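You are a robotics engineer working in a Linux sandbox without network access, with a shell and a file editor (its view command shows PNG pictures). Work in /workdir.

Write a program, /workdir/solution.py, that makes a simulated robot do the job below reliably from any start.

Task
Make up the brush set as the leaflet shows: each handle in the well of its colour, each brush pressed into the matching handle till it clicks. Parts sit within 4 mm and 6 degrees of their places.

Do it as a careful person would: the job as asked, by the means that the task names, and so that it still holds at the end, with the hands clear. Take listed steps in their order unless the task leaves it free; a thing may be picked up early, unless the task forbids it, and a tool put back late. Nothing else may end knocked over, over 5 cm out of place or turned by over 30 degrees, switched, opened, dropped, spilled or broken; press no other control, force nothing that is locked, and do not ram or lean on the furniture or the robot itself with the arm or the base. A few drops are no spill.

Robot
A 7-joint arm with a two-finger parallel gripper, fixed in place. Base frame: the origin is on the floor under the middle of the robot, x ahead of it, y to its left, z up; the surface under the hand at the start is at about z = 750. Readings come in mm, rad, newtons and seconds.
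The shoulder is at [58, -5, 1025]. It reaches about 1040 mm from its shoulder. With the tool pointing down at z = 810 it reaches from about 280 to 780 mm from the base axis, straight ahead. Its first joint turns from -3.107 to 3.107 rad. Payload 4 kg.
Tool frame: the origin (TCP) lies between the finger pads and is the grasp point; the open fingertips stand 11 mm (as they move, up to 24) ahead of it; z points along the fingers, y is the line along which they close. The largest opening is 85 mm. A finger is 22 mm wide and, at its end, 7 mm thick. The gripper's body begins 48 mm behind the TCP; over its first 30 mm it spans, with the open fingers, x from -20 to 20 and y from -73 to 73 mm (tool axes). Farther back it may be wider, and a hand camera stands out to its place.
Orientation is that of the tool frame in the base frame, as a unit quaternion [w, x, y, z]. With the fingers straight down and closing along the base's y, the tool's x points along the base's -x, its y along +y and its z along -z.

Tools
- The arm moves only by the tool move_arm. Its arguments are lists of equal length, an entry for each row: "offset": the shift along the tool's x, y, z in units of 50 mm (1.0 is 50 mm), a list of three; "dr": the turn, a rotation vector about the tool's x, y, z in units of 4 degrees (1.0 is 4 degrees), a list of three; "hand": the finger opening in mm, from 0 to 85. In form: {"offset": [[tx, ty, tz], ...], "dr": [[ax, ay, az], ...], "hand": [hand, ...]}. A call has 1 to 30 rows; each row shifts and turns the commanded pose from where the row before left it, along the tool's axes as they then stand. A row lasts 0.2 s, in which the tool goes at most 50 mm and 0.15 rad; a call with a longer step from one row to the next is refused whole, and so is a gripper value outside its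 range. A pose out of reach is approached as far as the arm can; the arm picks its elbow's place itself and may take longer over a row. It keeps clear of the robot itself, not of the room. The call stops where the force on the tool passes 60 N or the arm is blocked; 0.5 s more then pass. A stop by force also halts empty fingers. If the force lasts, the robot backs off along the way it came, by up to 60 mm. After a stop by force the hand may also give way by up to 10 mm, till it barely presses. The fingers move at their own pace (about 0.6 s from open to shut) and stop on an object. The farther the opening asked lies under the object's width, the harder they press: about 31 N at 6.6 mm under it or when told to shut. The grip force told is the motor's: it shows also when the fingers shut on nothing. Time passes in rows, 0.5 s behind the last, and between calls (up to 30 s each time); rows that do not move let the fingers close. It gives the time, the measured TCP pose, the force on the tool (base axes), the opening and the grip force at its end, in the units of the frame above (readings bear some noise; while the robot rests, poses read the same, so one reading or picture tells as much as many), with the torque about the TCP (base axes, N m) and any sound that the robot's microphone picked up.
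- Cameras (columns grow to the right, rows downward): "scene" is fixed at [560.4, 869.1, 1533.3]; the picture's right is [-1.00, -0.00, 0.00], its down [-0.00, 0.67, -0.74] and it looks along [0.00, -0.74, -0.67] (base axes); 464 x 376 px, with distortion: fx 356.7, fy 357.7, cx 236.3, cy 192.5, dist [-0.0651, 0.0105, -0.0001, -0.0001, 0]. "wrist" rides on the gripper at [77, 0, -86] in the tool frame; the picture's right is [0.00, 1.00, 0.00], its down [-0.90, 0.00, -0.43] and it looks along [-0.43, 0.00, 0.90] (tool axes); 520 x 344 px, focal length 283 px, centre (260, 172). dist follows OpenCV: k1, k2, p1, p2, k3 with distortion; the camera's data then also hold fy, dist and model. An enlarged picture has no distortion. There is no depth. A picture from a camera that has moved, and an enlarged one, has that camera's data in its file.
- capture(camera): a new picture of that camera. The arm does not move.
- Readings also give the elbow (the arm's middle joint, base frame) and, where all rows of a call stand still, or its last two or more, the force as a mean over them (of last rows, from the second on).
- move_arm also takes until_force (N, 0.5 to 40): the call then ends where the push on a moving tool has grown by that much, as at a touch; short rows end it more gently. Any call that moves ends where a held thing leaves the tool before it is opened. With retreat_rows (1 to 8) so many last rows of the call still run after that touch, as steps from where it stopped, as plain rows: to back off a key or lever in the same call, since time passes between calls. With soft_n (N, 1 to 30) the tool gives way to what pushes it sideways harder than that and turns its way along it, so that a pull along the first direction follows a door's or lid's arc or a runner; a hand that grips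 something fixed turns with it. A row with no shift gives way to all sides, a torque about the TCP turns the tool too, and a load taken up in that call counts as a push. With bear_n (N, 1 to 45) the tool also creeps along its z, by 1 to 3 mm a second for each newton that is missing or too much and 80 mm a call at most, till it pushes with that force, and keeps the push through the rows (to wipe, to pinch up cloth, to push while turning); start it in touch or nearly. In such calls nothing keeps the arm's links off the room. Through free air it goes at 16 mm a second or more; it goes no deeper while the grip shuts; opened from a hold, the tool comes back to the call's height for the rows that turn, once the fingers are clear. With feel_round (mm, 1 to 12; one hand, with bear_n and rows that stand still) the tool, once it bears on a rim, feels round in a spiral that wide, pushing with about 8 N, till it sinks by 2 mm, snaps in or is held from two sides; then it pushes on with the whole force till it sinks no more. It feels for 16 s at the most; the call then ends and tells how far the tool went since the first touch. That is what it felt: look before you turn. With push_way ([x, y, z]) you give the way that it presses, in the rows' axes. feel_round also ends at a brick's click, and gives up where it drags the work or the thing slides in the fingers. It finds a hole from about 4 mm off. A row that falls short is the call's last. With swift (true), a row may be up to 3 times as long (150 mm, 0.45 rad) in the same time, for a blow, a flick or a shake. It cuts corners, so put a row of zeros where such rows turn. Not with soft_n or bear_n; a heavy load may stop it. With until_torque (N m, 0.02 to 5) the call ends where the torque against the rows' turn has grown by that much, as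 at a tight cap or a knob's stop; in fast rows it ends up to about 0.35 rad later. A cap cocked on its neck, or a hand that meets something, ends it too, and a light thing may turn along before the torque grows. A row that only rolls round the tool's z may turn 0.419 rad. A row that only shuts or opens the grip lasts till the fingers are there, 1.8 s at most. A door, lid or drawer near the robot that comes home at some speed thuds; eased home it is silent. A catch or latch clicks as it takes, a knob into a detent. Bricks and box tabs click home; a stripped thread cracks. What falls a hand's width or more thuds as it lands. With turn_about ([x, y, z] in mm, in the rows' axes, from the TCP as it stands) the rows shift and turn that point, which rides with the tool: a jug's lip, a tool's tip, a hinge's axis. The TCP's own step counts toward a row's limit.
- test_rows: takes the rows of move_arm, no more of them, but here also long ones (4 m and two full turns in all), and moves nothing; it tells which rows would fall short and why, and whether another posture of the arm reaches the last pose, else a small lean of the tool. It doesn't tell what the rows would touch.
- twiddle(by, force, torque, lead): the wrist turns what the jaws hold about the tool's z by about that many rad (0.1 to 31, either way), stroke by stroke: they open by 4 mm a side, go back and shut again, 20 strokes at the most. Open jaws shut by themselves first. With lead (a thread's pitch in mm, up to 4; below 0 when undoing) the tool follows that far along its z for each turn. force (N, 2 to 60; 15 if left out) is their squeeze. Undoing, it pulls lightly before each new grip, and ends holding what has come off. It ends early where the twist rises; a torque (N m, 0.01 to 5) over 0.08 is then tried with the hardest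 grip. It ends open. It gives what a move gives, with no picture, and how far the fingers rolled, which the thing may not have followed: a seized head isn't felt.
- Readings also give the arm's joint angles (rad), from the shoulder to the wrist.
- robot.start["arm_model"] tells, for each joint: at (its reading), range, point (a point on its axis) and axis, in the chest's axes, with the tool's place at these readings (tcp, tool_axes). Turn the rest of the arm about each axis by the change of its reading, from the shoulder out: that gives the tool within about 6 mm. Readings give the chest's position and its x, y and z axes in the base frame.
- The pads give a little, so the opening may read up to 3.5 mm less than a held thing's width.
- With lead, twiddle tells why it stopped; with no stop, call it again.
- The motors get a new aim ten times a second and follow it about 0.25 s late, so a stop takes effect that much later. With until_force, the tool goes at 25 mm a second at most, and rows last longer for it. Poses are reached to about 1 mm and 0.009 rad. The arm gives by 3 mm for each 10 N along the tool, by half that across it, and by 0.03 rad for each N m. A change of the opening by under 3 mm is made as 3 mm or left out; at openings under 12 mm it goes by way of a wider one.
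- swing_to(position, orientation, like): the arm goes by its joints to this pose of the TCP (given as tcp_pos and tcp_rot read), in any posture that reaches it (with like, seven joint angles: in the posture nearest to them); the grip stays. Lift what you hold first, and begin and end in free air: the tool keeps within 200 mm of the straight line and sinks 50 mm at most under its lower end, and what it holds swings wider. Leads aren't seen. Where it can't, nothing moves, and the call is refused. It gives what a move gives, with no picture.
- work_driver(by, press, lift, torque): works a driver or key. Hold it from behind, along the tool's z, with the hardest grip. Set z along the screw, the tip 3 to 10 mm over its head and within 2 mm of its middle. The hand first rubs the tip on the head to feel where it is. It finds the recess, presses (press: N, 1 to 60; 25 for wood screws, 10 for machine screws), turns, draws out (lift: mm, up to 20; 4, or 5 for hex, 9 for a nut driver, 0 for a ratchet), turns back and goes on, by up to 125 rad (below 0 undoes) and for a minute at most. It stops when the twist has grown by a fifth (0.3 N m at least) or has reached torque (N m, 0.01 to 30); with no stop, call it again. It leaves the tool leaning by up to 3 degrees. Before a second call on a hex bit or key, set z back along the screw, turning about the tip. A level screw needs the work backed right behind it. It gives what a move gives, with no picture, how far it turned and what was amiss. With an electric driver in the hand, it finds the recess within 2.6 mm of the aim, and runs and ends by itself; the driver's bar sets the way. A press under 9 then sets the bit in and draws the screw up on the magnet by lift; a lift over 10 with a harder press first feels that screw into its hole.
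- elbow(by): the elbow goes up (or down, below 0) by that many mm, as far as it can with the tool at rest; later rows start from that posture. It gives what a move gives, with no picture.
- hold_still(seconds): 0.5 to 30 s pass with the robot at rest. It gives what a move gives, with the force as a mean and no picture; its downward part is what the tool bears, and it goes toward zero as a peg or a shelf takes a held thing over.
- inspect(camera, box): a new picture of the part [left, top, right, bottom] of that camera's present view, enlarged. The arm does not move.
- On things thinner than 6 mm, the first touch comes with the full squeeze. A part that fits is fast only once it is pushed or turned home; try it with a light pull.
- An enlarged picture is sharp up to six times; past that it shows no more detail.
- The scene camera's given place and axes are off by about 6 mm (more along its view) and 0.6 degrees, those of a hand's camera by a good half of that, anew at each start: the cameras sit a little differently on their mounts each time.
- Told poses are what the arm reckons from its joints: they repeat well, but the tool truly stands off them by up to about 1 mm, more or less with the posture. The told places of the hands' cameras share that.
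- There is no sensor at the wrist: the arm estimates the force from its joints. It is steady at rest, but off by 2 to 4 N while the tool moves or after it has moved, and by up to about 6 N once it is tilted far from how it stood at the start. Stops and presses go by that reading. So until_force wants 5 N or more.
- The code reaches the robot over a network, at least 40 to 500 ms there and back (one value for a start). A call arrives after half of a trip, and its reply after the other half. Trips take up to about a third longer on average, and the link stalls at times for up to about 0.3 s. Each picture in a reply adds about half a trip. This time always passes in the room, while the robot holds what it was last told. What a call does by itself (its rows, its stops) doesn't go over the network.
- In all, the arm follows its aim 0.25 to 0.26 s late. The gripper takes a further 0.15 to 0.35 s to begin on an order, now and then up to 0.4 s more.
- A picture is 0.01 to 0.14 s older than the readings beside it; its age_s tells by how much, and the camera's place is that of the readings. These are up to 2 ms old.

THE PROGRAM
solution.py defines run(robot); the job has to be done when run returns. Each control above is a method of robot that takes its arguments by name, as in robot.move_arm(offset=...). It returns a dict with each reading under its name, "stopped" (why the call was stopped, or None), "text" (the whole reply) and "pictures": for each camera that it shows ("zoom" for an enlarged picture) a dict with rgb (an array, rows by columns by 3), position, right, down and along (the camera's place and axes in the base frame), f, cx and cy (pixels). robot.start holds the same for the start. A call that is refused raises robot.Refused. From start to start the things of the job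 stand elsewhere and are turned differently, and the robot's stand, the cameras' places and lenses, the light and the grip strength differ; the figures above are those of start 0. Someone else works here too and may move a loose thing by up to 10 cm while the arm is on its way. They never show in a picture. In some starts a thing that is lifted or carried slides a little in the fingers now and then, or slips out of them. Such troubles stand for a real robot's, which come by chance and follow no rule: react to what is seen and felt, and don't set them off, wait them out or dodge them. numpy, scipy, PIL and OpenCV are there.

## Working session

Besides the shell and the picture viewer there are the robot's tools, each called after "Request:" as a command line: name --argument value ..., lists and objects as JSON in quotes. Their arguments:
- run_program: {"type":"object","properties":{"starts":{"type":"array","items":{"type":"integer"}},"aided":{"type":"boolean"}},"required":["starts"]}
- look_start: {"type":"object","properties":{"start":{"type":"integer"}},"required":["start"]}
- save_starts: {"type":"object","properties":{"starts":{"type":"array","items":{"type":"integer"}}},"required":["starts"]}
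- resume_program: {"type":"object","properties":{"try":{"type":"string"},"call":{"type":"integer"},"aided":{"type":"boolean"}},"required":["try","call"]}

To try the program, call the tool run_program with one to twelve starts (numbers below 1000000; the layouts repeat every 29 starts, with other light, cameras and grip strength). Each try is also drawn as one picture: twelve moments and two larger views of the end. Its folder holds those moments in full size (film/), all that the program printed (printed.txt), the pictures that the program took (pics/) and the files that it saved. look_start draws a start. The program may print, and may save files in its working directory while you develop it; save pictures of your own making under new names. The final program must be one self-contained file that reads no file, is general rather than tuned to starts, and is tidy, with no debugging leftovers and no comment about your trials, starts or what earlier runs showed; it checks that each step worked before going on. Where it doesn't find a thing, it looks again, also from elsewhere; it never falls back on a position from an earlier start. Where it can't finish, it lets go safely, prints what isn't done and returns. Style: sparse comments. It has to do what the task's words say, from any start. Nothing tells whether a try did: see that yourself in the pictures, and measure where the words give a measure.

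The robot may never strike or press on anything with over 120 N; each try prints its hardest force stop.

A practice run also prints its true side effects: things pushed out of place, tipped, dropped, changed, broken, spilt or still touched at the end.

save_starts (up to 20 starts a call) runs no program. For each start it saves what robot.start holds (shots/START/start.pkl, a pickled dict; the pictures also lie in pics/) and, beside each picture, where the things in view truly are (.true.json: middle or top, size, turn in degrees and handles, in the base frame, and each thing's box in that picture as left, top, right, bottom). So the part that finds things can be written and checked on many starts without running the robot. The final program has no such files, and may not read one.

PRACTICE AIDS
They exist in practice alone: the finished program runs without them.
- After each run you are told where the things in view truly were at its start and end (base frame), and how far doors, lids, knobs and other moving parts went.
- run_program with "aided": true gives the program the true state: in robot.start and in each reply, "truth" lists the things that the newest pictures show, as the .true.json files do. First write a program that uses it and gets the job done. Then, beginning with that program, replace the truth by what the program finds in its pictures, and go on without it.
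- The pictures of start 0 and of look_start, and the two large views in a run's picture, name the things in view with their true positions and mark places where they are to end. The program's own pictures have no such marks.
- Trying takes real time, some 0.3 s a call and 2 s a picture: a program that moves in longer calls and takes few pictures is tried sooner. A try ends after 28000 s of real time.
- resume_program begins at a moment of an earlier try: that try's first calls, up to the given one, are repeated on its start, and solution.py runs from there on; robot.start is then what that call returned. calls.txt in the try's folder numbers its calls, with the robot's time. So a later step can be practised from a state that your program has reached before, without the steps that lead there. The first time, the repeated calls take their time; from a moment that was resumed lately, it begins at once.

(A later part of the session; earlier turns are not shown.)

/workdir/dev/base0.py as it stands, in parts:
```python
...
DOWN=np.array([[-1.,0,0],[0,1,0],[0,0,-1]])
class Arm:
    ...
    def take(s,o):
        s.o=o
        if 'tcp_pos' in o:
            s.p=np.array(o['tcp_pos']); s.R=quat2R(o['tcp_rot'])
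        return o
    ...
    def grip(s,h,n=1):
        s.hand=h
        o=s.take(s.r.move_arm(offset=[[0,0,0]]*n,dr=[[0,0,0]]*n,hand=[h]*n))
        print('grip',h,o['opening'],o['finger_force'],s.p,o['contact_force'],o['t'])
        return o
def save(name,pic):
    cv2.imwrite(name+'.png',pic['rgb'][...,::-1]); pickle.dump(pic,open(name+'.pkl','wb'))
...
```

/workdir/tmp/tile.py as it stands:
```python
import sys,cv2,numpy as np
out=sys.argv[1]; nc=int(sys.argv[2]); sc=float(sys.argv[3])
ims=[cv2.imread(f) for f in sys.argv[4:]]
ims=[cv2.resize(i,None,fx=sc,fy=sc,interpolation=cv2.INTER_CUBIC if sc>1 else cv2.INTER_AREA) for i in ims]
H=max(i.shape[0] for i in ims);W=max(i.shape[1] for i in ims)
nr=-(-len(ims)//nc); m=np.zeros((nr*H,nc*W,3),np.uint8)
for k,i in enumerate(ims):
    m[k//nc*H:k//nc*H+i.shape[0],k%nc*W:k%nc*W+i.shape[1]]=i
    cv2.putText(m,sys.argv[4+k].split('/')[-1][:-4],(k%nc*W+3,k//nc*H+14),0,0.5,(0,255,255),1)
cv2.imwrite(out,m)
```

View /workdir/tmp/a.png

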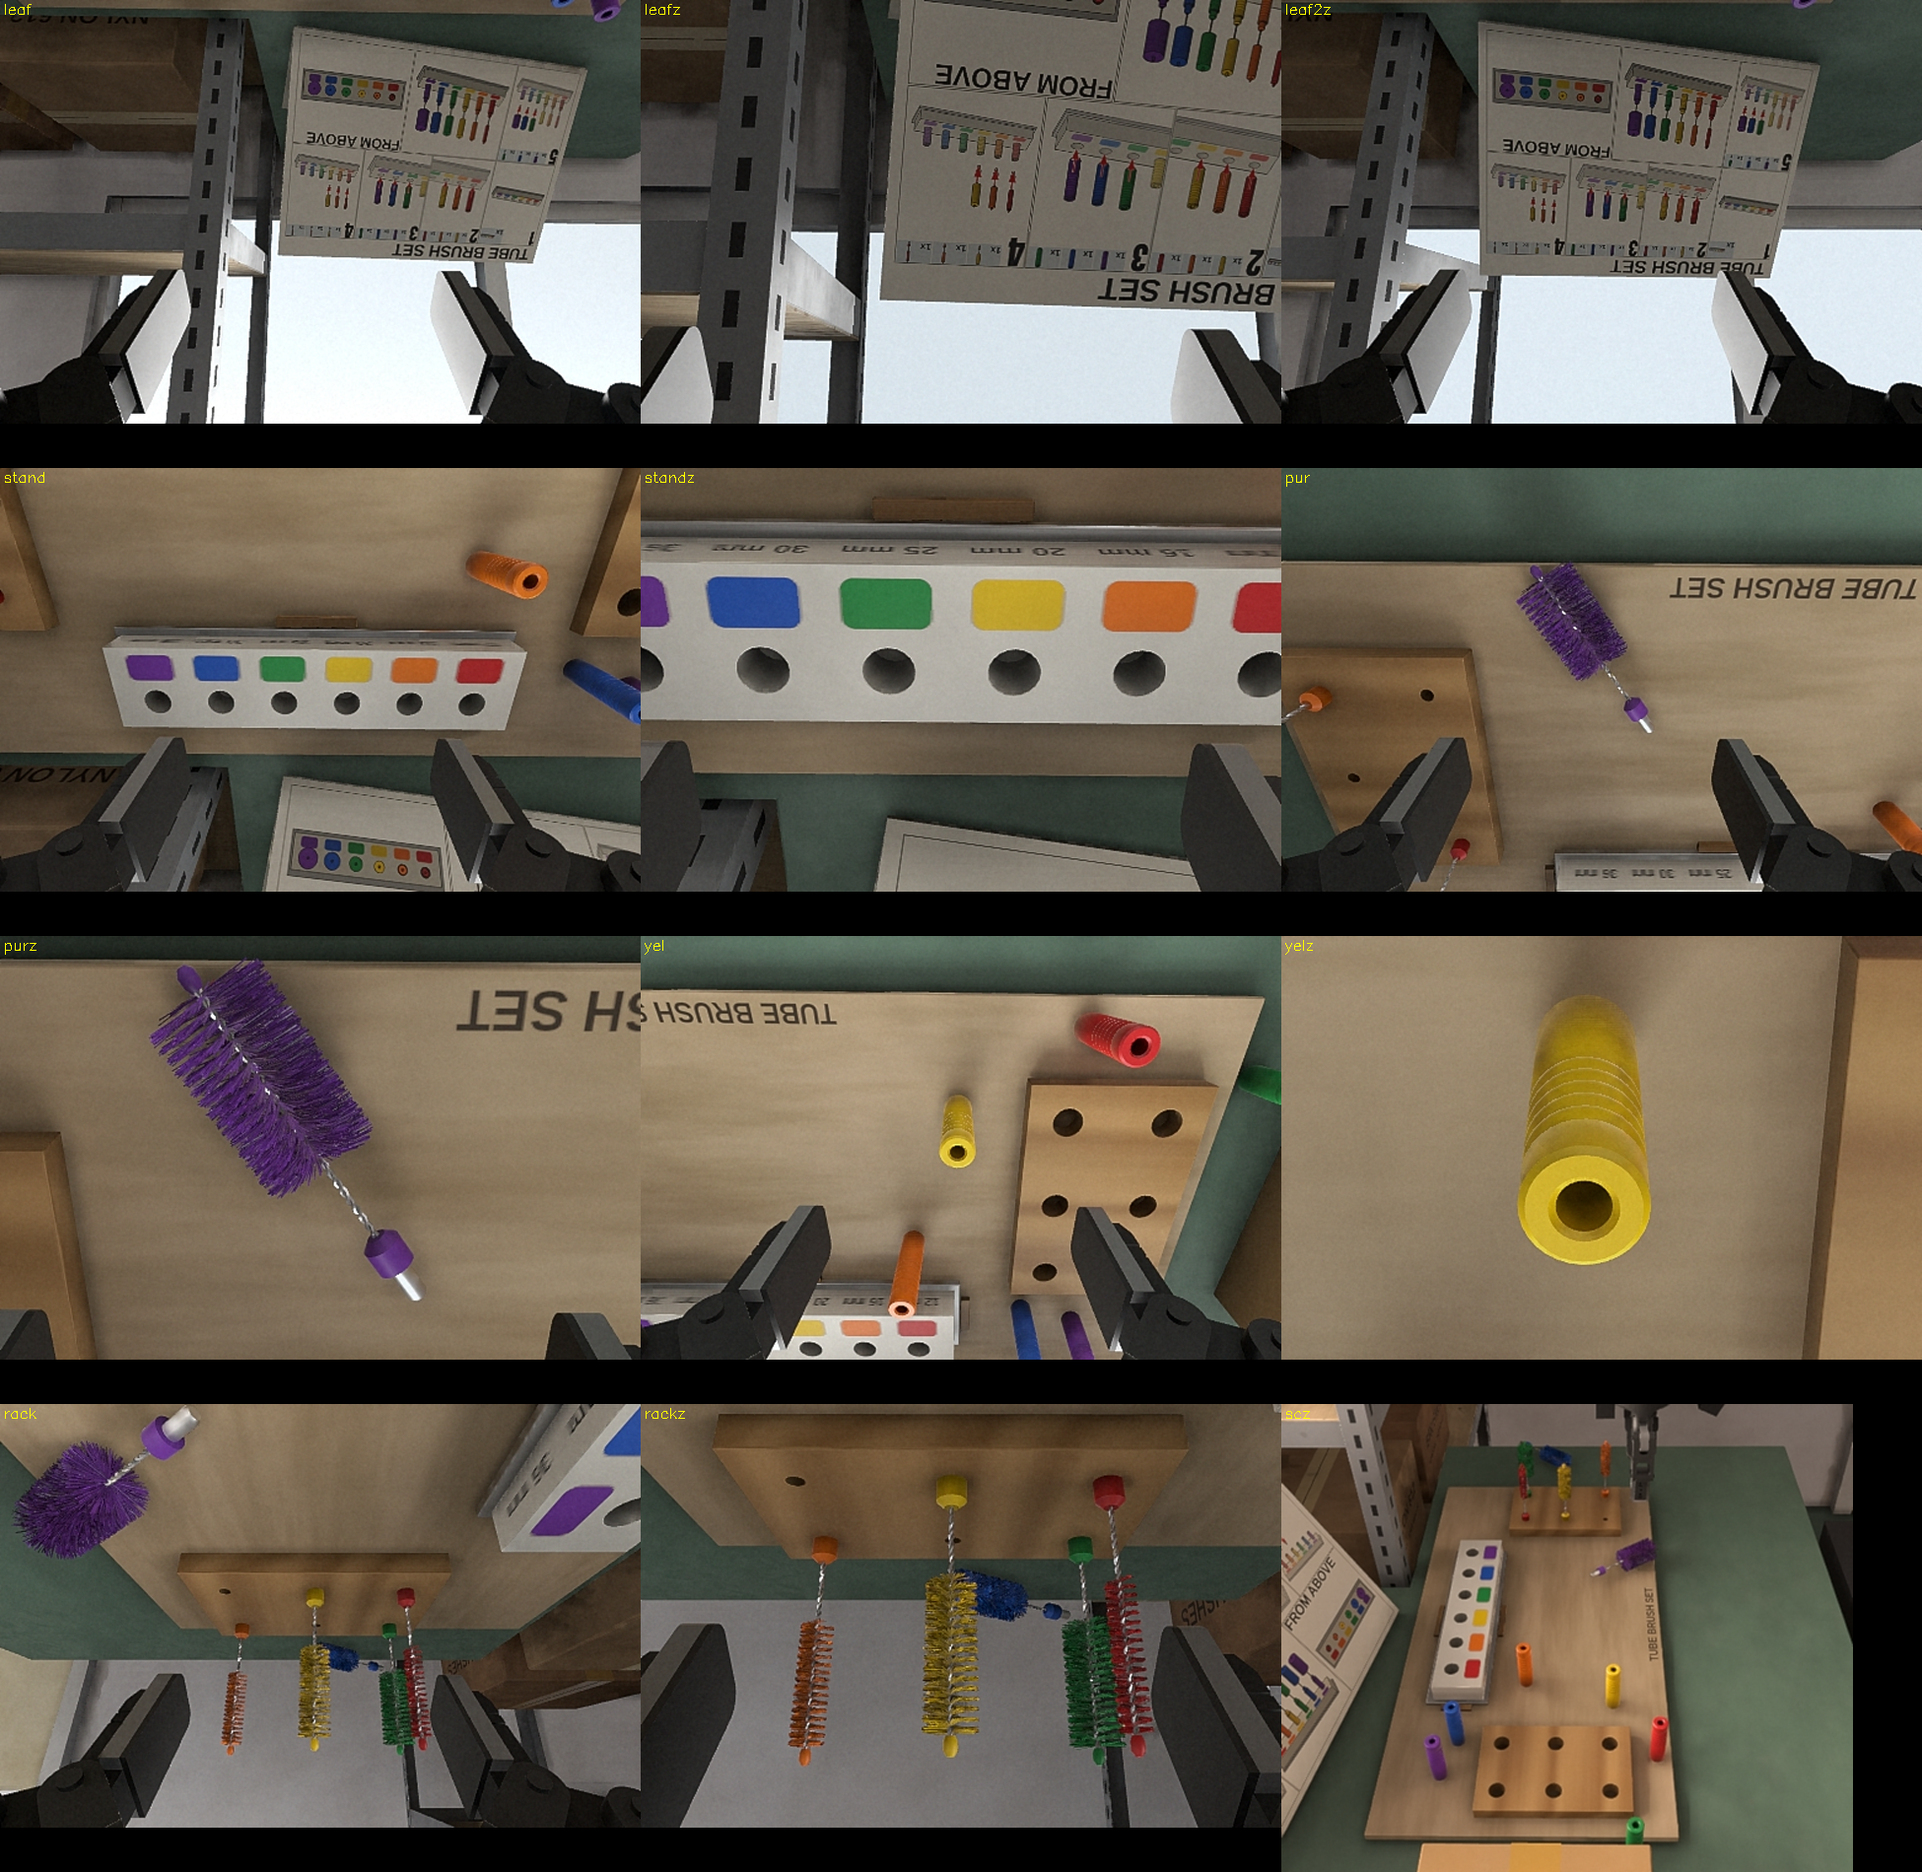

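```bash
cd /workdir
cat > tmp/g1.py <<'E'
import pickle,cv2,numpy as np
def ray(p,uv,z):
    uv=np.array(uv,float); d=p['along']+p['right']*(uv[...,:1]-p['cx'])/p['f']+p['down']*(uv[...,1:]-p['cy'])/p['f']
    return p['position']+d*((z-p['position'][2])/d[...,2:])
p=pickle.load(open('runs/005_start0/standz.pkl','rb'))
print({k:v for k,v in p.items() if k!='rgb'})
def ortho(p,x0,x1,y0,y1,z,s):
    X,Y=np.meshgrid(np.arange(x0,x1,1/s),np.arange(y0,y1,1/s),indexing='ij')
    d=np.stack([X,Y,0*X+z],-1)-p['position']; zz=d@p['along']
    return cv2.remap(p['rgb'],(p['cx']+p['f']*(d@p['right'])/zz).astype('f'),(p['cy']+p['f']*(d@p['down'])/zz).astype('f'),cv2.INTER_LINEAR)
for n in ('stand','standz'):
    p=pickle.load(open(f'runs/005_start0/{n}.pkl','rb'))
    im=ortho(p,680,780,-30,290,794,4)
    g=im.max(2); m=((g<0.75*np.median(g[200:300,100:1100]))&(g>0)).astype('u1')
    n_,l,st,c=cv2.connectedComponentsWithStats(m)
    for s,cc in zip(st,c):
        if 2000<s[4]<8000: print(n,680+cc[1]/4,-30+cc[0]/4,s[2]/4,s[3]/4)
    hsv=cv2.cvtColor(im,cv2.COLOR_RGB2HSV); m=((hsv[...,1]>130)).astype('u1')
    n_,l,st,c=cv2.connectedComponentsWithStats(m)
    for s,cc in zip(st,c):
        if 5000<s[4]<18000: print(' lab',680+cc[1]/4,-30+cc[0]/4,s[2]/4,s[3]/4,im[int(cc[1]),int(cc[0])])
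E
python3 tmp/g1.py
cat > dev/e2.py <<'E'
def run(robot):
    a=Arm(robot)
    def mv(d=(0,0,0),w=(0,0,0),n=1,**k):
        R=a.R
        o=a.take(robot.move_arm(offset=[(R.T@np.array(d)/50/n).tolist()]*n,dr=[(R.T@np.array(w)/4/n).tolist()]*n,hand=[a.hand]*n,**k))
        print('mv',d,w,a.p,np.round(Rot.from_matrix(a.R@DOWN.T).as_rotvec(),3),o['contact_force'],o['joint angles'],o['t'])
    mv(); mv((100,0,-100),n=5); mv(); mv(n=5)
    for i in range(6): mv((0.5,0,0))
    for i in range(6): mv((-0.5,0,0))
    for i in range(4): mv((0,0.5,0))
    for i in range(4): mv((0,0,-0.5))
    for i in range(4): mv(w=(0,0.2,0))
    for i in range(4): mv(w=(0,-0.2,0))
    mv((0,100,0),n=5); mv((0,-100,0),n=5); mv((0,100,0),n=25); mv((0,-100,0),n=25)
    print(robot.hold_still(seconds=2)['text'])
    for h in (60,40,30,18,12,0):
        o=a.grip(h); save('fing%d'%h,robot.capture(camera='wrist')['pictures']['wrist'])
E
cat dev/base0.py dev/e2.py > solution.py
```

```text
{'position': array([ 612.7,  128.5, 1016.2]), 'right': array([-0.0048,  1.    ,  0.0033]), 'down': array([0.9043, 0.0029, 0.4269]), 'along': array([ 0.4268,  0.0051, -0.9043]), 'f': 566.1, 'cx': 260.0, 'cy': 128.0, 'age_s': 0.025}
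stand 709.2687304890738 102.80020811654526 30.25 19.0
stand 735.0771598272138 12.065550755939526 19.25 19.5
stand 735.4023688288687 57.69044719946868 19.0 19.25
stand 735.7521243291592 103.30349955277282 18.75 19.0
stand 736.088871543265 148.81177520071364 18.75 19.0
stand 736.5206992230854 194.39733629300778 19.25 19.0
stand 736.7573980710215 239.92284085927224 19.5 18.75
 lab 708.3647166941311 11.557168208898467 29.25 17.75 [ 82  41 114]
 lab 708.8143597560976 57.344268292682926 29.5 18.25 [ 39  70 141]
 lab 709.4203972811438 149.0142388374546 30.5 18.5 [183 155  41]
 lab 708.938314774579 103.37516974470395 28.75 17.0 [ 48 117  66]
 lab 709.781132398221 194.7769129889383 30.75 19.0 [180  95  37]
 lab 710.2179372996081 240.4953687210545 30.25 18.25 [150  38  40]
standz 735.5191587756001 57.959975776260734 19.25 19.25
standz 735.8495231758704 103.53931026835218 19.25 19.0
standz 736.2402123424022 149.10727715107276 19.0 19.25
standz 736.5531644169064 194.65130559858375 19.0 19.25
 lab 708.9269473210265 57.78047613687528 30.75 19.0 [ 39  73 145]
 lab 709.1598910310142 103.55681954256974 30.25 18.0 [ 52 123  68]
 lab 709.569141313933 149.24889770723104 31.25 19.0 [191 162  43]
 lab 709.9226914229379 194.97242304743125 31.25 19.0 [187  96  39]
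```

Request:
run_program --starts '[0]' --aided true

```text
start 0: the program ran to its end; ended at 60 s after 49 calls; force stops 0; side effects: none; picture: runs/006_start0/film.png
truly, at the start (base frame, mm): red brush handle middle [478.0, 356.0, 797.0], turned -90.0 degrees; orange brush handle middle [643.0, 242.0, 797.0], turned 18.0 degrees; yellow brush handle middle [530.0, 277.0, 797.0], turned -58.0 degrees; green brush handle middle [511.0, 477.0, 785.0], turned -112.0 degrees; blue brush handle middle [721.0, 335.0, 797.0], turned -179.0 degrees; purple brush handle middle [736.0, 383.0, 797.0], turned -43.0 degrees; red tube brush middle [665.0, -88.0, 824.0], turned 0.0 degrees; orange tube brush middle [535.0, -152.0, 824.0], turned 0.0 degrees; yellow tube brush middle [600.0, -88.0, 824.0], turned 0.0 degrees; green tube brush middle [665.0, -152.0, 824.0], turned 0.0 degrees; blue tube brush middle [643.0, -303.0, 765.0], turned -127.0 degrees; purple tube brush middle [508.0, 16.0, 780.0], turned -51.0 degrees; brush set kit board middle [635.0, 130.0, 764.0], turned -90.0 degrees; white brush stand middle [730.0, 130.0, 778.0], turned -90.0 degrees
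truly, at the end (base frame, mm): red brush handle middle [478.0, 356.0, 797.0], turned -90.0 degrees; orange brush handle middle [643.0, 242.0, 797.0], turned 18.0 degrees; yellow brush handle middle [530.0, 277.0, 797.0], turned -58.0 degrees; green brush handle middle [511.0, 477.0, 785.0], turned -112.0 degrees; blue brush handle middle [721.0, 335.0, 797.0], turned -179.0 degrees; purple brush handle middle [736.0, 383.0, 797.0], turned -43.0 degrees; red tube brush middle [665.0, -88.0, 824.0], turned 0.0 degrees; orange tube brush middle [535.0, -152.0, 824.0], turned 0.0 degrees; yellow tube brush middle [600.0, -88.0, 824.0], turned 0.0 degrees; green tube brush middle [665.0, -152.0, 824.0], turned 0.0 degrees; blue tube brush middle [643.0, -303.0, 765.0], turned -127.0 degrees; purple tube brush middle [508.0, 16.0, 780.0], turned -51.0 degrees; brush set kit board middle [635.0, 130.0, 764.0], turned -90.0 degrees; white brush stand middle [730.0, 130.0, 778.0], turned -90.0 degrees
 24.3
mv (0, 0, 0) (0, 0.2, 0) [ 547.   112.1 1016.1] [ 0.002 -0.002  0.   ] [-2.4, 0.5, 0.4] [-0.288, 0.654, -0.965, 1.304, 0.529, 1.443, 2.503] 25.2
mv (0, 0, 0) (0, 0.2, 0) [ 547.1  112.1 1016.1] [0.002 0.008 0.   ] [-2.6, 0.6, -0.6] [-0.283, 0.661, -0.963, 1.293, 0.527, 1.456, 2.505] 26.1
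mv (0, 0, 0) (0, 0.2, 0) [ 547.1  112.  1016.1] [0.002 0.008 0.   ] [-2.5, 0.7, -0.5] [-0.284, 0.661, -0.963, 1.293, 0.527, 1.456, 2.505] 27.0
mv (0, 0, 0) (0, 0.2, 0) [ 547.1  112.1 1016.1] [0.002 0.008 0.   ] [-2.6, 0.7, -0.5] [-0.284, 0.661, -0.963, 1.293, 0.527, 1.456, 2.505] 27.9
mv (0, 0, 0) (0, -0.2, 0) [ 547.1  112.1 1016.1] [0.002 0.008 0.   ] [-2.6, 0.7, -0.5] [-0.284, 0.661, -0.963, 1.293, 0.527, 1.456, 2.505] 28.9
mv (0, 0, 0) (0, -0.2, 0) [ 547.1  112.1 1016.1] [0.002 0.008 0.   ] [-2.6, 0.7, -0.6] [-0.284, 0.661, -0.963, 1.293, 0.527, 1.456, 2.505] 29.8
mv (0, 0, 0) (0, -0.2, 0) [ 547.1  112.1 1016.1] [0.002 0.008 0.   ] [-2.5, 0.7, -0.5] [-0.284, 0.661, -0.963, 1.293, 0.527, 1.456, 2.505] 30.7
mv (0, 0, 0) (0, -0.2, 0) [ 547.   112.  1016.1] [ 0.002 -0.002  0.   ] [-1.9, 0.3, 0.5] [-0.288, 0.654, -0.965, 1.306, 0.529, 1.443, 2.503] 31.6
mv (0, 100, 0) (0, 0, 0) [ 547.4  212.5 1015.7] [0. 0. 0.] [-2.9, -0.3, 2.1] [-0.03, 0.716, -0.918, 1.173, 0.55, 1.496, 2.346] 33.5
mv (0, -100, 0) (0, 0, 0) [ 547.2  112.  1016.2] [ 0.002 -0.002  0.   ] [-2.2, 0.2, 0.5] [-0.283, 0.649, -0.953, 1.304, 0.52, 1.44, 2.51] 35.4
mv (0, 100, 0) (0, 0, 0) [ 546.8  212.4 1016.4] [ 0.    -0.002  0.   ] [-2.5, 0.6, -0.2] [-0.026, 0.71, -0.908, 1.175, 0.541, 1.492, 2.351] 41.1
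mv (0, -100, 0) (0, 0, 0) [ 547.5  112.1 1015.8] [ 0.002 -0.002  0.   ] [-1.9, -0.2, 0.3] [-0.288, 0.656, -0.967, 1.304, 0.529, 1.443, 2.503] 46.9
t: 49.6
tcp_pos: [547.6, 112.3, 1015.7]
tcp_rot: [0.001, 0.0, 1.0, 0.001]
contact_force: [-1.8, -0.2, 0.3]
mean force: [-1.83, -0.17, 0.32]
torque: [-0.05, -0.02, 0.35]
opening: 85.0
finger_force: 0.0
joint angles: [-0.286, 0.656, -0.965, 1.302, 0.529, 1.443, 2.503]
elbow: [300.1, -79.2, 1360.9]
chest position: [-0.0, -0.1, 1024.8]
chest axes: [[1.0, 0.0, 0.0], [0.0, 1.0, 0.0], [0.0, 0.0, 1.0]]
grip 60 60.5 0.1 [ 547.6  112.3 1015.7] [-1.8, -0.2, 0.3] 50.9
grip 40 40.6 0.2 [ 547.6  112.3 1015.7] [-1.8, -0.2, 0.3] 52.5
grip 30 30.4 0.0 [ 547.6  112.3 1015.7] [-1.8, -0.2, 0.3] 54.2
grip 18 18.3 0.1 [ 547.6  112.3 1015.7] [-1.7, -0.2, 0.3] 55.8
grip 12 12.5 0.0 [ 547.6  112.3 1015.7] [-1.8, -0.2, 0.3] 57.5
grip 0 0.0 22.3 [ 547.6  112.3 1015.7] [-1.8, -0.2, 0.4] 59.1
```

```bash
cd /workdir; head -26 runs/006_start0/printed.txt | cut -c1-170; cd runs/006_start0;  python3 ../../tmp/tile.py ../../tmp/a.png 3 1 fing60.png fing40.png fing30.png fing18.png fing12.png fing0.png
```

```text
mv (0, 0, 0) (0, 0, 0) [ 447.3  110.  1117.8] [ 0.002 -0.002  0.   ] [0.0, 0.3, 0.1] [-0.457, 0.382, -1.103, 1.365, 0.339, 1.593, 2.534] 1.4
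mv (100, 0, -100) (0, 0, 0) [ 547.2  110.6 1017.6] [0.002 0.002 0.002] [-2.9, 1.8, 1.4] [-0.29, 0.656, -0.967, 1.297, 0.527, 1.452, 2.508] 3.1
mv (0, 0, 0) (0, 0, 0) [ 547.   110.1 1018.1] [ 0.002 -0.002  0.   ] [-2.4, 1.2, 1.6] [-0.293, 0.653, -0.969, 1.302, 0.527, 1.449, 2.508] 4.0
mv (0, 0, 0) (0, 0, 0) [ 547.   110.1 1018. ] [ 0.002 -0.002  0.   ] [-2.3, 1.3, 1.5] [-0.293, 0.653, -0.967, 1.302, 0.527, 1.449, 2.508] 5.7
mv (0.5, 0, 0) (0, 0, 0) [ 547.9  110.1 1017.8] [ 0.002 -0.002  0.   ] [-1.7, 0.7, 2.1] [-0.29, 0.654, -0.967, 1.297, 0.529, 1.45, 2.508] 6.7
mv (0.5, 0, 0) (0, 0, 0) [ 547.9  110.  1017.8] [ 0.002 -0.002  0.   ] [-1.7, 0.7, 2.0] [-0.291, 0.654, -0.967, 1.297, 0.529, 1.45, 2.508] 7.6
mv (0.5, 0, 0) (0, 0, 0) [ 549.   110.2 1017.9] [ 0.002 -0.002  0.   ] [-2.0, 0.5, 1.2] [-0.29, 0.658, -0.965, 1.293, 0.531, 1.452, 2.51] 8.6
mv (0.5, 0, 0) (0, 0, 0) [ 548.9  110.1 1018. ] [ 0.002 -0.002  0.   ] [-2.0, 0.6, 1.1] [-0.29, 0.656, -0.965, 1.293, 0.531, 1.45, 2.51] 9.5
mv (0.5, 0, 0) (0, 0, 0) [ 550.   110.2 1017.9] [ 0.002 -0.002  0.   ] [-2.1, 0.6, 1.3] [-0.288, 0.66, -0.965, 1.29, 0.531, 1.454, 2.51] 10.4
mv (0.5, 0, 0) (0, 0, 0) [ 550.   110.1 1017.9] [ 0.002 -0.002  0.   ] [-2.2, 0.7, 1.3] [-0.288, 0.66, -0.965, 1.29, 0.531, 1.452, 2.51] 11.3
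mv (-0.5, 0, 0) (0, 0, 0) [ 550.   110.1 1017.9] [ 0.002 -0.002  0.   ] [-2.2, 0.7, 1.3] [-0.288, 0.658, -0.965, 1.29, 0.531, 1.452, 2.51] 12.2
mv (-0.5, 0, 0) (0, 0, 0) [ 549.1  110.2 1017.9] [ 0.002 -0.002  0.   ] [-1.4, -0.3, 1.6] [-0.29, 0.656, -0.965, 1.293, 0.531, 1.45, 2.51] 13.1
mv (-0.5, 0, 0) (0, 0, 0) [ 549.1  110.2 1017.9] [ 0.002 -0.002  0.   ] [-1.3, -0.3, 1.6] [-0.29, 0.656, -0.965, 1.293, 0.529, 1.452, 2.51] 14.0
mv (-0.5, 0, 0) (0, 0, 0) [ 547.9  110.1 1018. ] [ 0.002 -0.002  0.   ] [-1.3, -0.2, 1.7] [-0.291, 0.654, -0.967, 1.299, 0.529, 1.449, 2.508] 15.0
mv (-0.5, 0, 0) (0, 0, 0) [ 548.   110.2 1018. ] [ 0.002 -0.002  0.   ] [-1.3, -0.2, 1.7] [-0.291, 0.654, -0.967, 1.297, 0.529, 1.45, 2.508] 15.9
mv (-0.5, 0, 0) (0, 0, 0) [ 546.7  110.1 1018. ] [ 0.002 -0.002  0.   ] [-0.7, 1.0, 1.0] [-0.293, 0.653, -0.967, 1.302, 0.527, 1.447, 2.508] 16.9
mv (0, 0.5, 0) (0, 0, 0) [ 546.7  110.1 1018. ] [ 0.002 -0.002  0.   ] [-0.7, 1.0, 1.0] [-0.291, 0.653, -0.967, 1.302, 0.527, 1.449, 2.508] 17.8
mv (0, 0.5, 0) (0, 0, 0) [ 547.   111.4 1018.1] [ 0.002 -0.002  0.   ] [-1.4, 0.9, 1.5] [-0.29, 0.653, -0.967, 1.3, 0.527, 1.449, 2.506] 18.7
mv (0, 0.5, 0) (0, 0, 0) [ 546.9  111.3 1018. ] [ 0.002 -0.002  0.   ] [-1.4, 0.9, 1.5] [-0.29, 0.653, -0.967, 1.3, 0.527, 1.449, 2.506] 19.7
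mv (0, 0.5, 0) (0, 0, 0) [ 547.   112.2 1017.9] [ 0.002 -0.002  0.   ] [-1.7, 1.3, 1.3] [-0.286, 0.653, -0.967, 1.3, 0.527, 1.449, 2.505] 20.6
mv (0, 0, -0.5) (0, 0, 0) [ 547.   112.1 1017.8] [ 0.002 -0.002  0.   ] [-1.7, 1.3, 1.3] [-0.288, 0.653, -0.967, 1.3, 0.527, 1.449, 2.505] 21.5
mv (0, 0, -0.5) (0, 0, 0) [ 546.8  112.  1016.9] [ 0.002 -0.002  0.   ] [-1.8, 0.5, 0.6] [-0.288, 0.654, -0.967, 1.302, 0.529, 1.445, 2.503] 22.4
mv (0, 0, -0.5) (0, 0, 0) [ 546.8  112.  1016.9] [ 0.002 -0.002  0.   ] [-1.8, 0.6, 0.6] [-0.288, 0.654, -0.967, 1.302, 0.529, 1.445, 2.503] 23.3
mv (0, 0, -0.5) (0, 0, 0) [ 547.  112. 1016.] [ 0.002 -0.002  0.   ] [-2.4, 0.4, 0.3] [-0.288, 0.654, -0.965, 1.304, 0.529, 1.443, 2.503] 24.3
mv (0, 0, 0) (0, 0.2, 0) [ 547.   112.1 1016.1] [ 0.002 -0.002  0.   ] [-2.4, 0.5, 0.4] [-0.288, 0.654, -0.965, 1.304, 0.529, 1.443, 2.503] 25.2
mv (0, 0, 0) (0, 0.2, 0) [ 547.1  112.1 1016.1] [0.002 0.008 0.   ] [-2.6, 0.6, -0.6] [-0.283, 0.661, -0.963, 1.293, 0.527, 1.456, 2.505] 26.1
```

View /workdir/tmp/a.png

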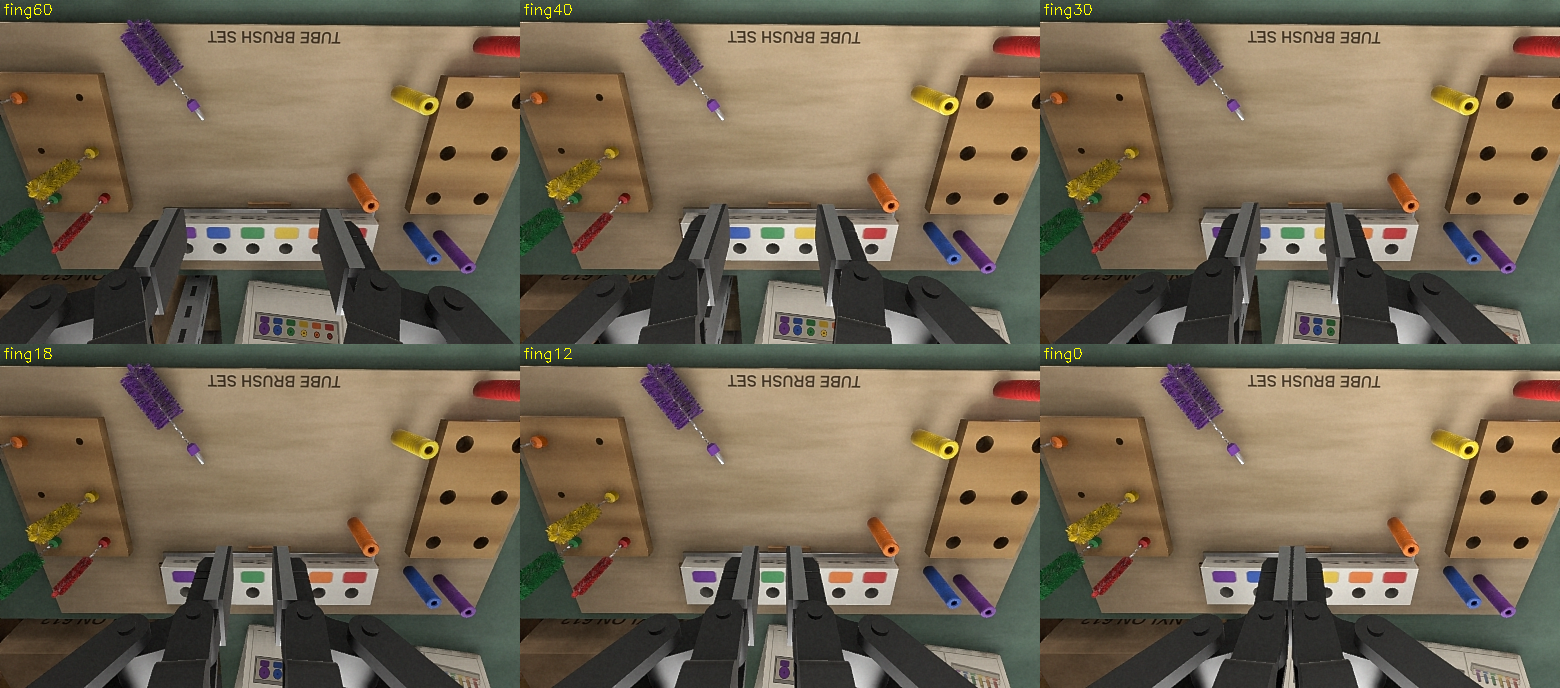

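```bash
cd /workdir
cat > dev/base1.py <<'E'
import numpy as np, cv2, pickle, time
from scipy.spatial.transform import Rotation as Rot
def quat2R(q): return Rot.from_quat([q[1],q[2],q[3],q[0]]).as_matrix()
def rotv(v): return Rot.from_rotvec(v).as_matrix()
def rz(d): return rotv([0,0,np.radians(d)])
def ry(d): return rotv([0,np.radians(d),0])
def rx(d): return rotv([np.radians(d),0,0])
DOWN=np.array([[-1.,0,0],[0,1,0],[0,0,-1]])
A=lambda *x: np.array(x,float)
class Arm:
    def __init__(s,robot):
        s.r=robot; s.hand=85; s.take(robot.start); s.sync()
    def sync(s): s.cp=s.p.copy(); s.cR=s.R.copy()
    def take(s,o):
        s.o=o
        if 'tcp_pos' in o:
            s.p=np.array(o['tcp_pos']); s.R=quat2R(o['tcp_rot'])
        return o
    def rows(s,p,R,step=40,rstep=0.12):
        p0=s.cp; R0=s.cR
        d=np.array(p,float)-p0; w=Rot.from_matrix(R0.T@R).as_rotvec()
        n=max(1,int(np.ceil(max(np.linalg.norm(d)/step,np.linalg.norm(w)/rstep))))
        off=[];dr=[]
        for i in range(n):
            Ri=R0@rotv(w*i/n)
            off.append((Ri.T@d/n/50).tolist()); dr.append((np.degrees(w)/n/4).tolist())
        return off,dr
    def say(s,tag,o):
        extra=[l for l in o['text'].split('\n') if l.split(':')[0] not in ('t','tcp_pos','tcp_rot','contact_force','torque','opening','finger_force','joint angles','elbow','chest position','chest axes','mean force',"joints allow a turn about the tool's z of") and not l.startswith('truth')]
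        print(tag,np.round(s.cp,1),'->',s.p,'a%.3f'%np.linalg.norm(Rot.from_matrix(s.R.T@s.cR).as_rotvec()),'F',o['contact_force'],'op',o['opening'],o['finger_force'],'t',o['t'],o['stopped'] or '',*extra)
    def go(s,p,R=None,hand=None,step=40,rstep=0.12,quiet=False,**k):
        R=s.cR if R is None else R
        if hand is not None: s.hand=hand
        off,dr=s.rows(p,R,step,rstep)
        for i in range(0,len(off),30):
            o=s.take(s.r.move_arm(offset=off[i:i+30],dr=dr[i:i+30],hand=[s.hand]*len(off[i:i+30]),**k))
            if o['stopped']: break
        s.cp=np.array(p,float); s.cR=R
        if not quiet or o['stopped'] or np.linalg.norm(s.p-s.cp)>2: s.say('go',o)
        if o['stopped']: s.sync()
        return o
    def grip(s,h,n=1,**k):
        s.hand=h
        o=s.take(s.r.move_arm(offset=[[0,0,0]]*n,dr=[[0,0,0]]*n,hand=[h]*n,**k))
        s.say('grip',o)
        return o
    def cap(s,name=None,cam='wrist'):
        o=s.r.capture(camera=cam); p=o['pictures'][cam]; s.truth={t['name']:t for t in o.get('truth',[])} if isinstance(o.get('truth'),list) else o.get('truth')
        if name: save(name,p)
        return p
    def tell(s,*names):
        s.cap(cam='scene')
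        for n in names:
            for k,t in s.truth.items():
                if n in k: print('   T',k,t['centre'],t['yaw'],t['tilt'],t['foot_top_z'])
def save(name,pic):
    cv2.imwrite(name+'.png',pic['rgb'][...,::-1]); pickle.dump(pic,open(name+'.pkl','wb'))
def proj(pic,P):
    d=np.array(P,float)-pic['position']; z=d@pic['along']
    return np.stack([pic['cx']+pic['f']*(d@pic['right'])/z,pic['cy']+pic['f']*(d@pic['down'])/z],-1)
def zoom(robot,pic,P,half,cam='wrist'):
    u,v=proj(pic,P); H,W=pic['rgb'].shape[:2]
    hw=half;hh=half*H/W
    u=min(max(u,hw),W-hw); v=min(max(v,hh),H-hh)
    o=robot.inspect(camera=cam,box=[int(u-hw),int(v-hh),int(u+hw),int(v+hh)])
    return o['pictures']['zoom']
E
cat > dev/e3.py <<'E'
def run(robot):
    a=Arm(robot)
    R=ry(-25)@DOWN; pad=R@A(0,0,5); up=A(0,0,1)
    def handle(name,h,wy,off):
        g=A(h[0],h[1],817)-pad
        a.go(g+up*90,R,hand=45,quiet=True); a.go(g,step=20,quiet=True); a.grip(0); 
        a.go(g+up*90,step=20,quiet=True); a.tell(name+' brush handle')
        w=A(740,wy,794+55)-pad+off
        a.go(w+up*60,quiet=True); a.go(w+up*6,step=20); p=a.cap('h_'+name); save('hz_'+name,zoom(robot,p,[740,wy,800],80)); a.tell(name+' brush handle')
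        o=a.go(w-up*36,step=4,until_force=8); a.tell(name+' brush handle')
        if a.p[2]>w[2]-10:
            o=a.grip(0,n=5,bear_n=10,feel_round=4); a.sync(); a.tell(name+' brush handle')
        a.grip(30); a.go(a.cp+up*80,step=20,quiet=True); a.tell(name+' brush handle')
    handle('yellow',(530,277),153,A(0,0,0))
    handle('orange',(643,242),199,A(1.5,0,0))
    handle('red',(478,356),245,A(0,3,0))
    def brush(name,h,wy,off):
        g=A(h[0],h[1],860)-pad
        a.go(A(g[0],g[1],1030),R,hand=45,quiet=True); a.go(g,step=20,quiet=True); a.grip(0); 
        a.go(A(g[0],g[1],1030),step=20,quiet=True); a.tell(name+' tube')
        w=A(740,wy,836+96)-pad+off
        a.go(A(w[0],w[1],1030),quiet=True); a.go(w+up*8,step=20); p=a.cap('b_'+name); save('bz_'+name,zoom(robot,p,[740,wy,845],60)); a.tell(name+' tube')
        p=a.cap(cam='scene'); save('bs_'+name,zoom(robot,p,[740,wy,860],39,'scene'))
        o=a.go(w-up*26,step=3,until_force=8); a.tell(name+' tube')
        if a.p[2]>w[2]-4:
            o=a.grip(0,n=5,bear_n=10,feel_round=4); a.sync(); a.tell(name+' tube')
        for i in range(8):
            o=a.go(a.cp-up*1.5)
            if 'click' in o['text'] or o['contact_force'][2]>35: break
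        a.tell(name)
        a.grip(45); a.go(a.cp+up*80,step=20,quiet=True); a.tell(name)
    brush('yellow',(600,-88),153,A(0,0,0))
    brush('red',(665,-88),245,A(0,1.5,0))
    brush('orange',(535,-152),199,A(3,0,0))
E
cat dev/base1.py dev/e3.py > solution.py
```

```text
(no output)
```

Request:
run_program --starts '[0]' --aided true

```text
start 0: the program ran to its end; ended at 205 s after 131 calls; force stops 0; side effects: none; picture: runs/007_start0/film.png
truly, at the start (base frame, mm): red brush handle middle [478.0, 356.0, 797.0], turned -90.0 degrees; orange brush handle middle [643.0, 242.0, 797.0], turned 18.0 degrees; yellow brush handle middle [530.0, 277.0, 797.0], turned -58.0 degrees; green brush handle middle [511.0, 477.0, 785.0], turned -112.0 degrees; blue brush handle middle [721.0, 335.0, 797.0], turned -179.0 degrees; purple brush handle middle [736.0, 383.0, 797.0], turned -43.0 degrees; red tube brush middle [665.0, -88.0, 824.0], turned 0.0 degrees; orange tube brush middle [535.0, -152.0, 824.0], turned 0.0 degrees; yellow tube brush middle [600.0, -88.0, 824.0], turned 0.0 degrees; green tube brush middle [665.0, -152.0, 824.0], turned 0.0 degrees; blue tube brush middle [643.0, -303.0, 765.0], turned -127.0 degrees; purple tube brush middle [508.0, 16.0, 780.0], turned -51.0 degrees; brush set kit board middle [635.0, 130.0, 764.0], turned -90.0 degrees; white brush stand middle [730.0, 130.0, 778.0], turned -90.0 degrees
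truly, at the end (base frame, mm): red brush handle middle [738.0, 245.0, 803.0], turned -90.0 degrees; orange brush handle middle [737.0, 200.0, 803.0], turned 15.0 degrees; yellow brush handle middle [738.0, 153.0, 803.0], turned -55.0 degrees; green brush handle middle [511.0, 477.0, 785.0], turned -112.0 degrees; blue brush handle middle [721.0, 335.0, 797.0], turned -179.0 degrees; purple brush handle middle [736.0, 383.0, 797.0], turned -43.0 degrees; red tube brush middle [818.0, 208.0, 763.0], turned -172.0 degrees; orange tube brush middle [819.0, 160.0, 764.0], turned 174.0 degrees; yellow tube brush middle [674.0, 136.0, 788.0], turned -162.0 degrees; blue tube brush middle [643.0, -303.0, 765.0], turned -127.0 degrees; purple tube brush middle [516.0, 6.0, 780.0], turned -56.0 degrees; white brush stand middle [730.0, 130.0, 778.0], turned -90.0 degrees; brush set kit board middle [635.0, 130.0, 764.0], turned -90.0 degrees; brush set leaflet middle [972.0, 290.0, 883.0], turned -100.0 degrees
09 F [-3.1, -0.1, 4.1] op 45.6 0.1 t 159.0 
go [ 532.9 -152.   864.5] -> [ 530.7 -151.6  865.6] a0.009 F [-1.9, -0.3, 3.8] op 45.6 0.1 t 161.5 
grip [ 532.9 -152.   864.5] -> [ 530.6 -151.9  866. ] a0.009 F [-1.8, -0.5, 3.6] op 16.0 30.8 t 163.5 
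go [ 532.9 -152.  1030. ] -> [ 531.7 -152.1 1032. ] a0.009 F [-1.9, -1.9, 1.7] op 16.0 30.9 t 166.1 
   T orange tube brush [537.0, -152.0, 990.0] 0.0 0 [930.0, 1051.0]
go [740.9 199.  944.5] -> [740.  197.5 943.1] a0.009 F [-2.4, 0.2, 2.2] op 16.0 30.6 t 171.2 
   T orange tube brush [745.0, 197.0, 902.0] 0.0 0 [842.0, 963.0]
go [740.9 199.  910.5] -> [740.2 198.1 939.5] a0.002 F [-3.5, -0.2, 2.6] op 16.0 31.0 t 174.7 stopped in row 5: the force on the tool changed by as much as was asked; the commanded pose now lies on the row's line, as far along as the tool got stopped in row 5: the force on the tool changed by as much as was asked; the commanded pose now lies on the row's line, as far along as the tool got
   T orange tube brush [746.0, 197.0, 899.0] 0.0 1 [838.0, 959.0]
grip [740.2 198.1 939.5] -> [741.6 193.8 939.2] a0.032 F [-0.4, -0.7, 12.6] op 16.0 30.6 t 192.6  the tool went since the first touch: [-1.2, -4.2, -0.2]
   T orange tube brush [747.0, 193.0, 898.0] 2.0 1 [838.0, 959.0]
go [741.6 193.8 937.7] -> [741.4 193.9 939.1] a0.000 F [-0.9, -0.9, 14.3] op 16.0 30.6 t 193.8 
go [741.6 193.8 936.2] -> [741.8 193.9 939. ] a0.003 F [-1.1, -1.0, 15.6] op 16.0 30.9 t 194.8 
go [741.6 193.8 934.7] -> [742.4 194.  938.9] a0.003 F [-0.8, -1.3, 17.8] op 16.0 30.9 t 195.7 
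go [741.6 193.8 933.2] -> [742.3 193.9 938.9] a0.006 F [-0.8, -1.1, 19.2] op 16.0 30.5 t 196.6 
go [741.6 193.8 931.7] -> [742.5 193.9 938.8] a0.008 F [-0.8, -1.2, 20.2] op 16.0 31.2 t 197.5 
go [741.6 193.8 930.2] -> [742.9 193.8 938.9] a0.010 F [-0.8, -1.2, 22.6] op 16.0 30.7 t 198.4 
go [741.6 193.8 928.7] -> [743.4 193.7 938.8] a0.010 F [-1.7, -1.2, 24.0] op 16.0 30.8 t 199.3 
go [741.6 193.8 927.2] -> [743.1 193.6 938.7] a0.014 F [-1.6, -1.5, 26.4] op 16.0 31.1 t 200.2 
   T orange brush handle [740.0, 197.0, 803.0] 14.0 8 [767.0, 839.0]
   T orange tube brush [749.0, 192.0, 898.0] 2.0 1 [837.0, 958.0]
grip [741.6 193.8 927.2] -> [742.5 194.1 939.2] a0.014 F [-1.8, -0.2, 2.3] op 45.6 0.1 t 203.0  heard: thud
go [ 741.6  193.8 1007.2] -> [740.5 193.1 996.2] a0.019 F [-1.7, -0.6, 3.3] op 45.6 0.1 t 204.6 
   T orange brush handle [737.0, 200.0, 803.0] 15.0 0 [768.0, 838.0]
   T orange tube brush [819.0, 160.0, 764.0] 174.0 96 [748.0, 780.0]
```

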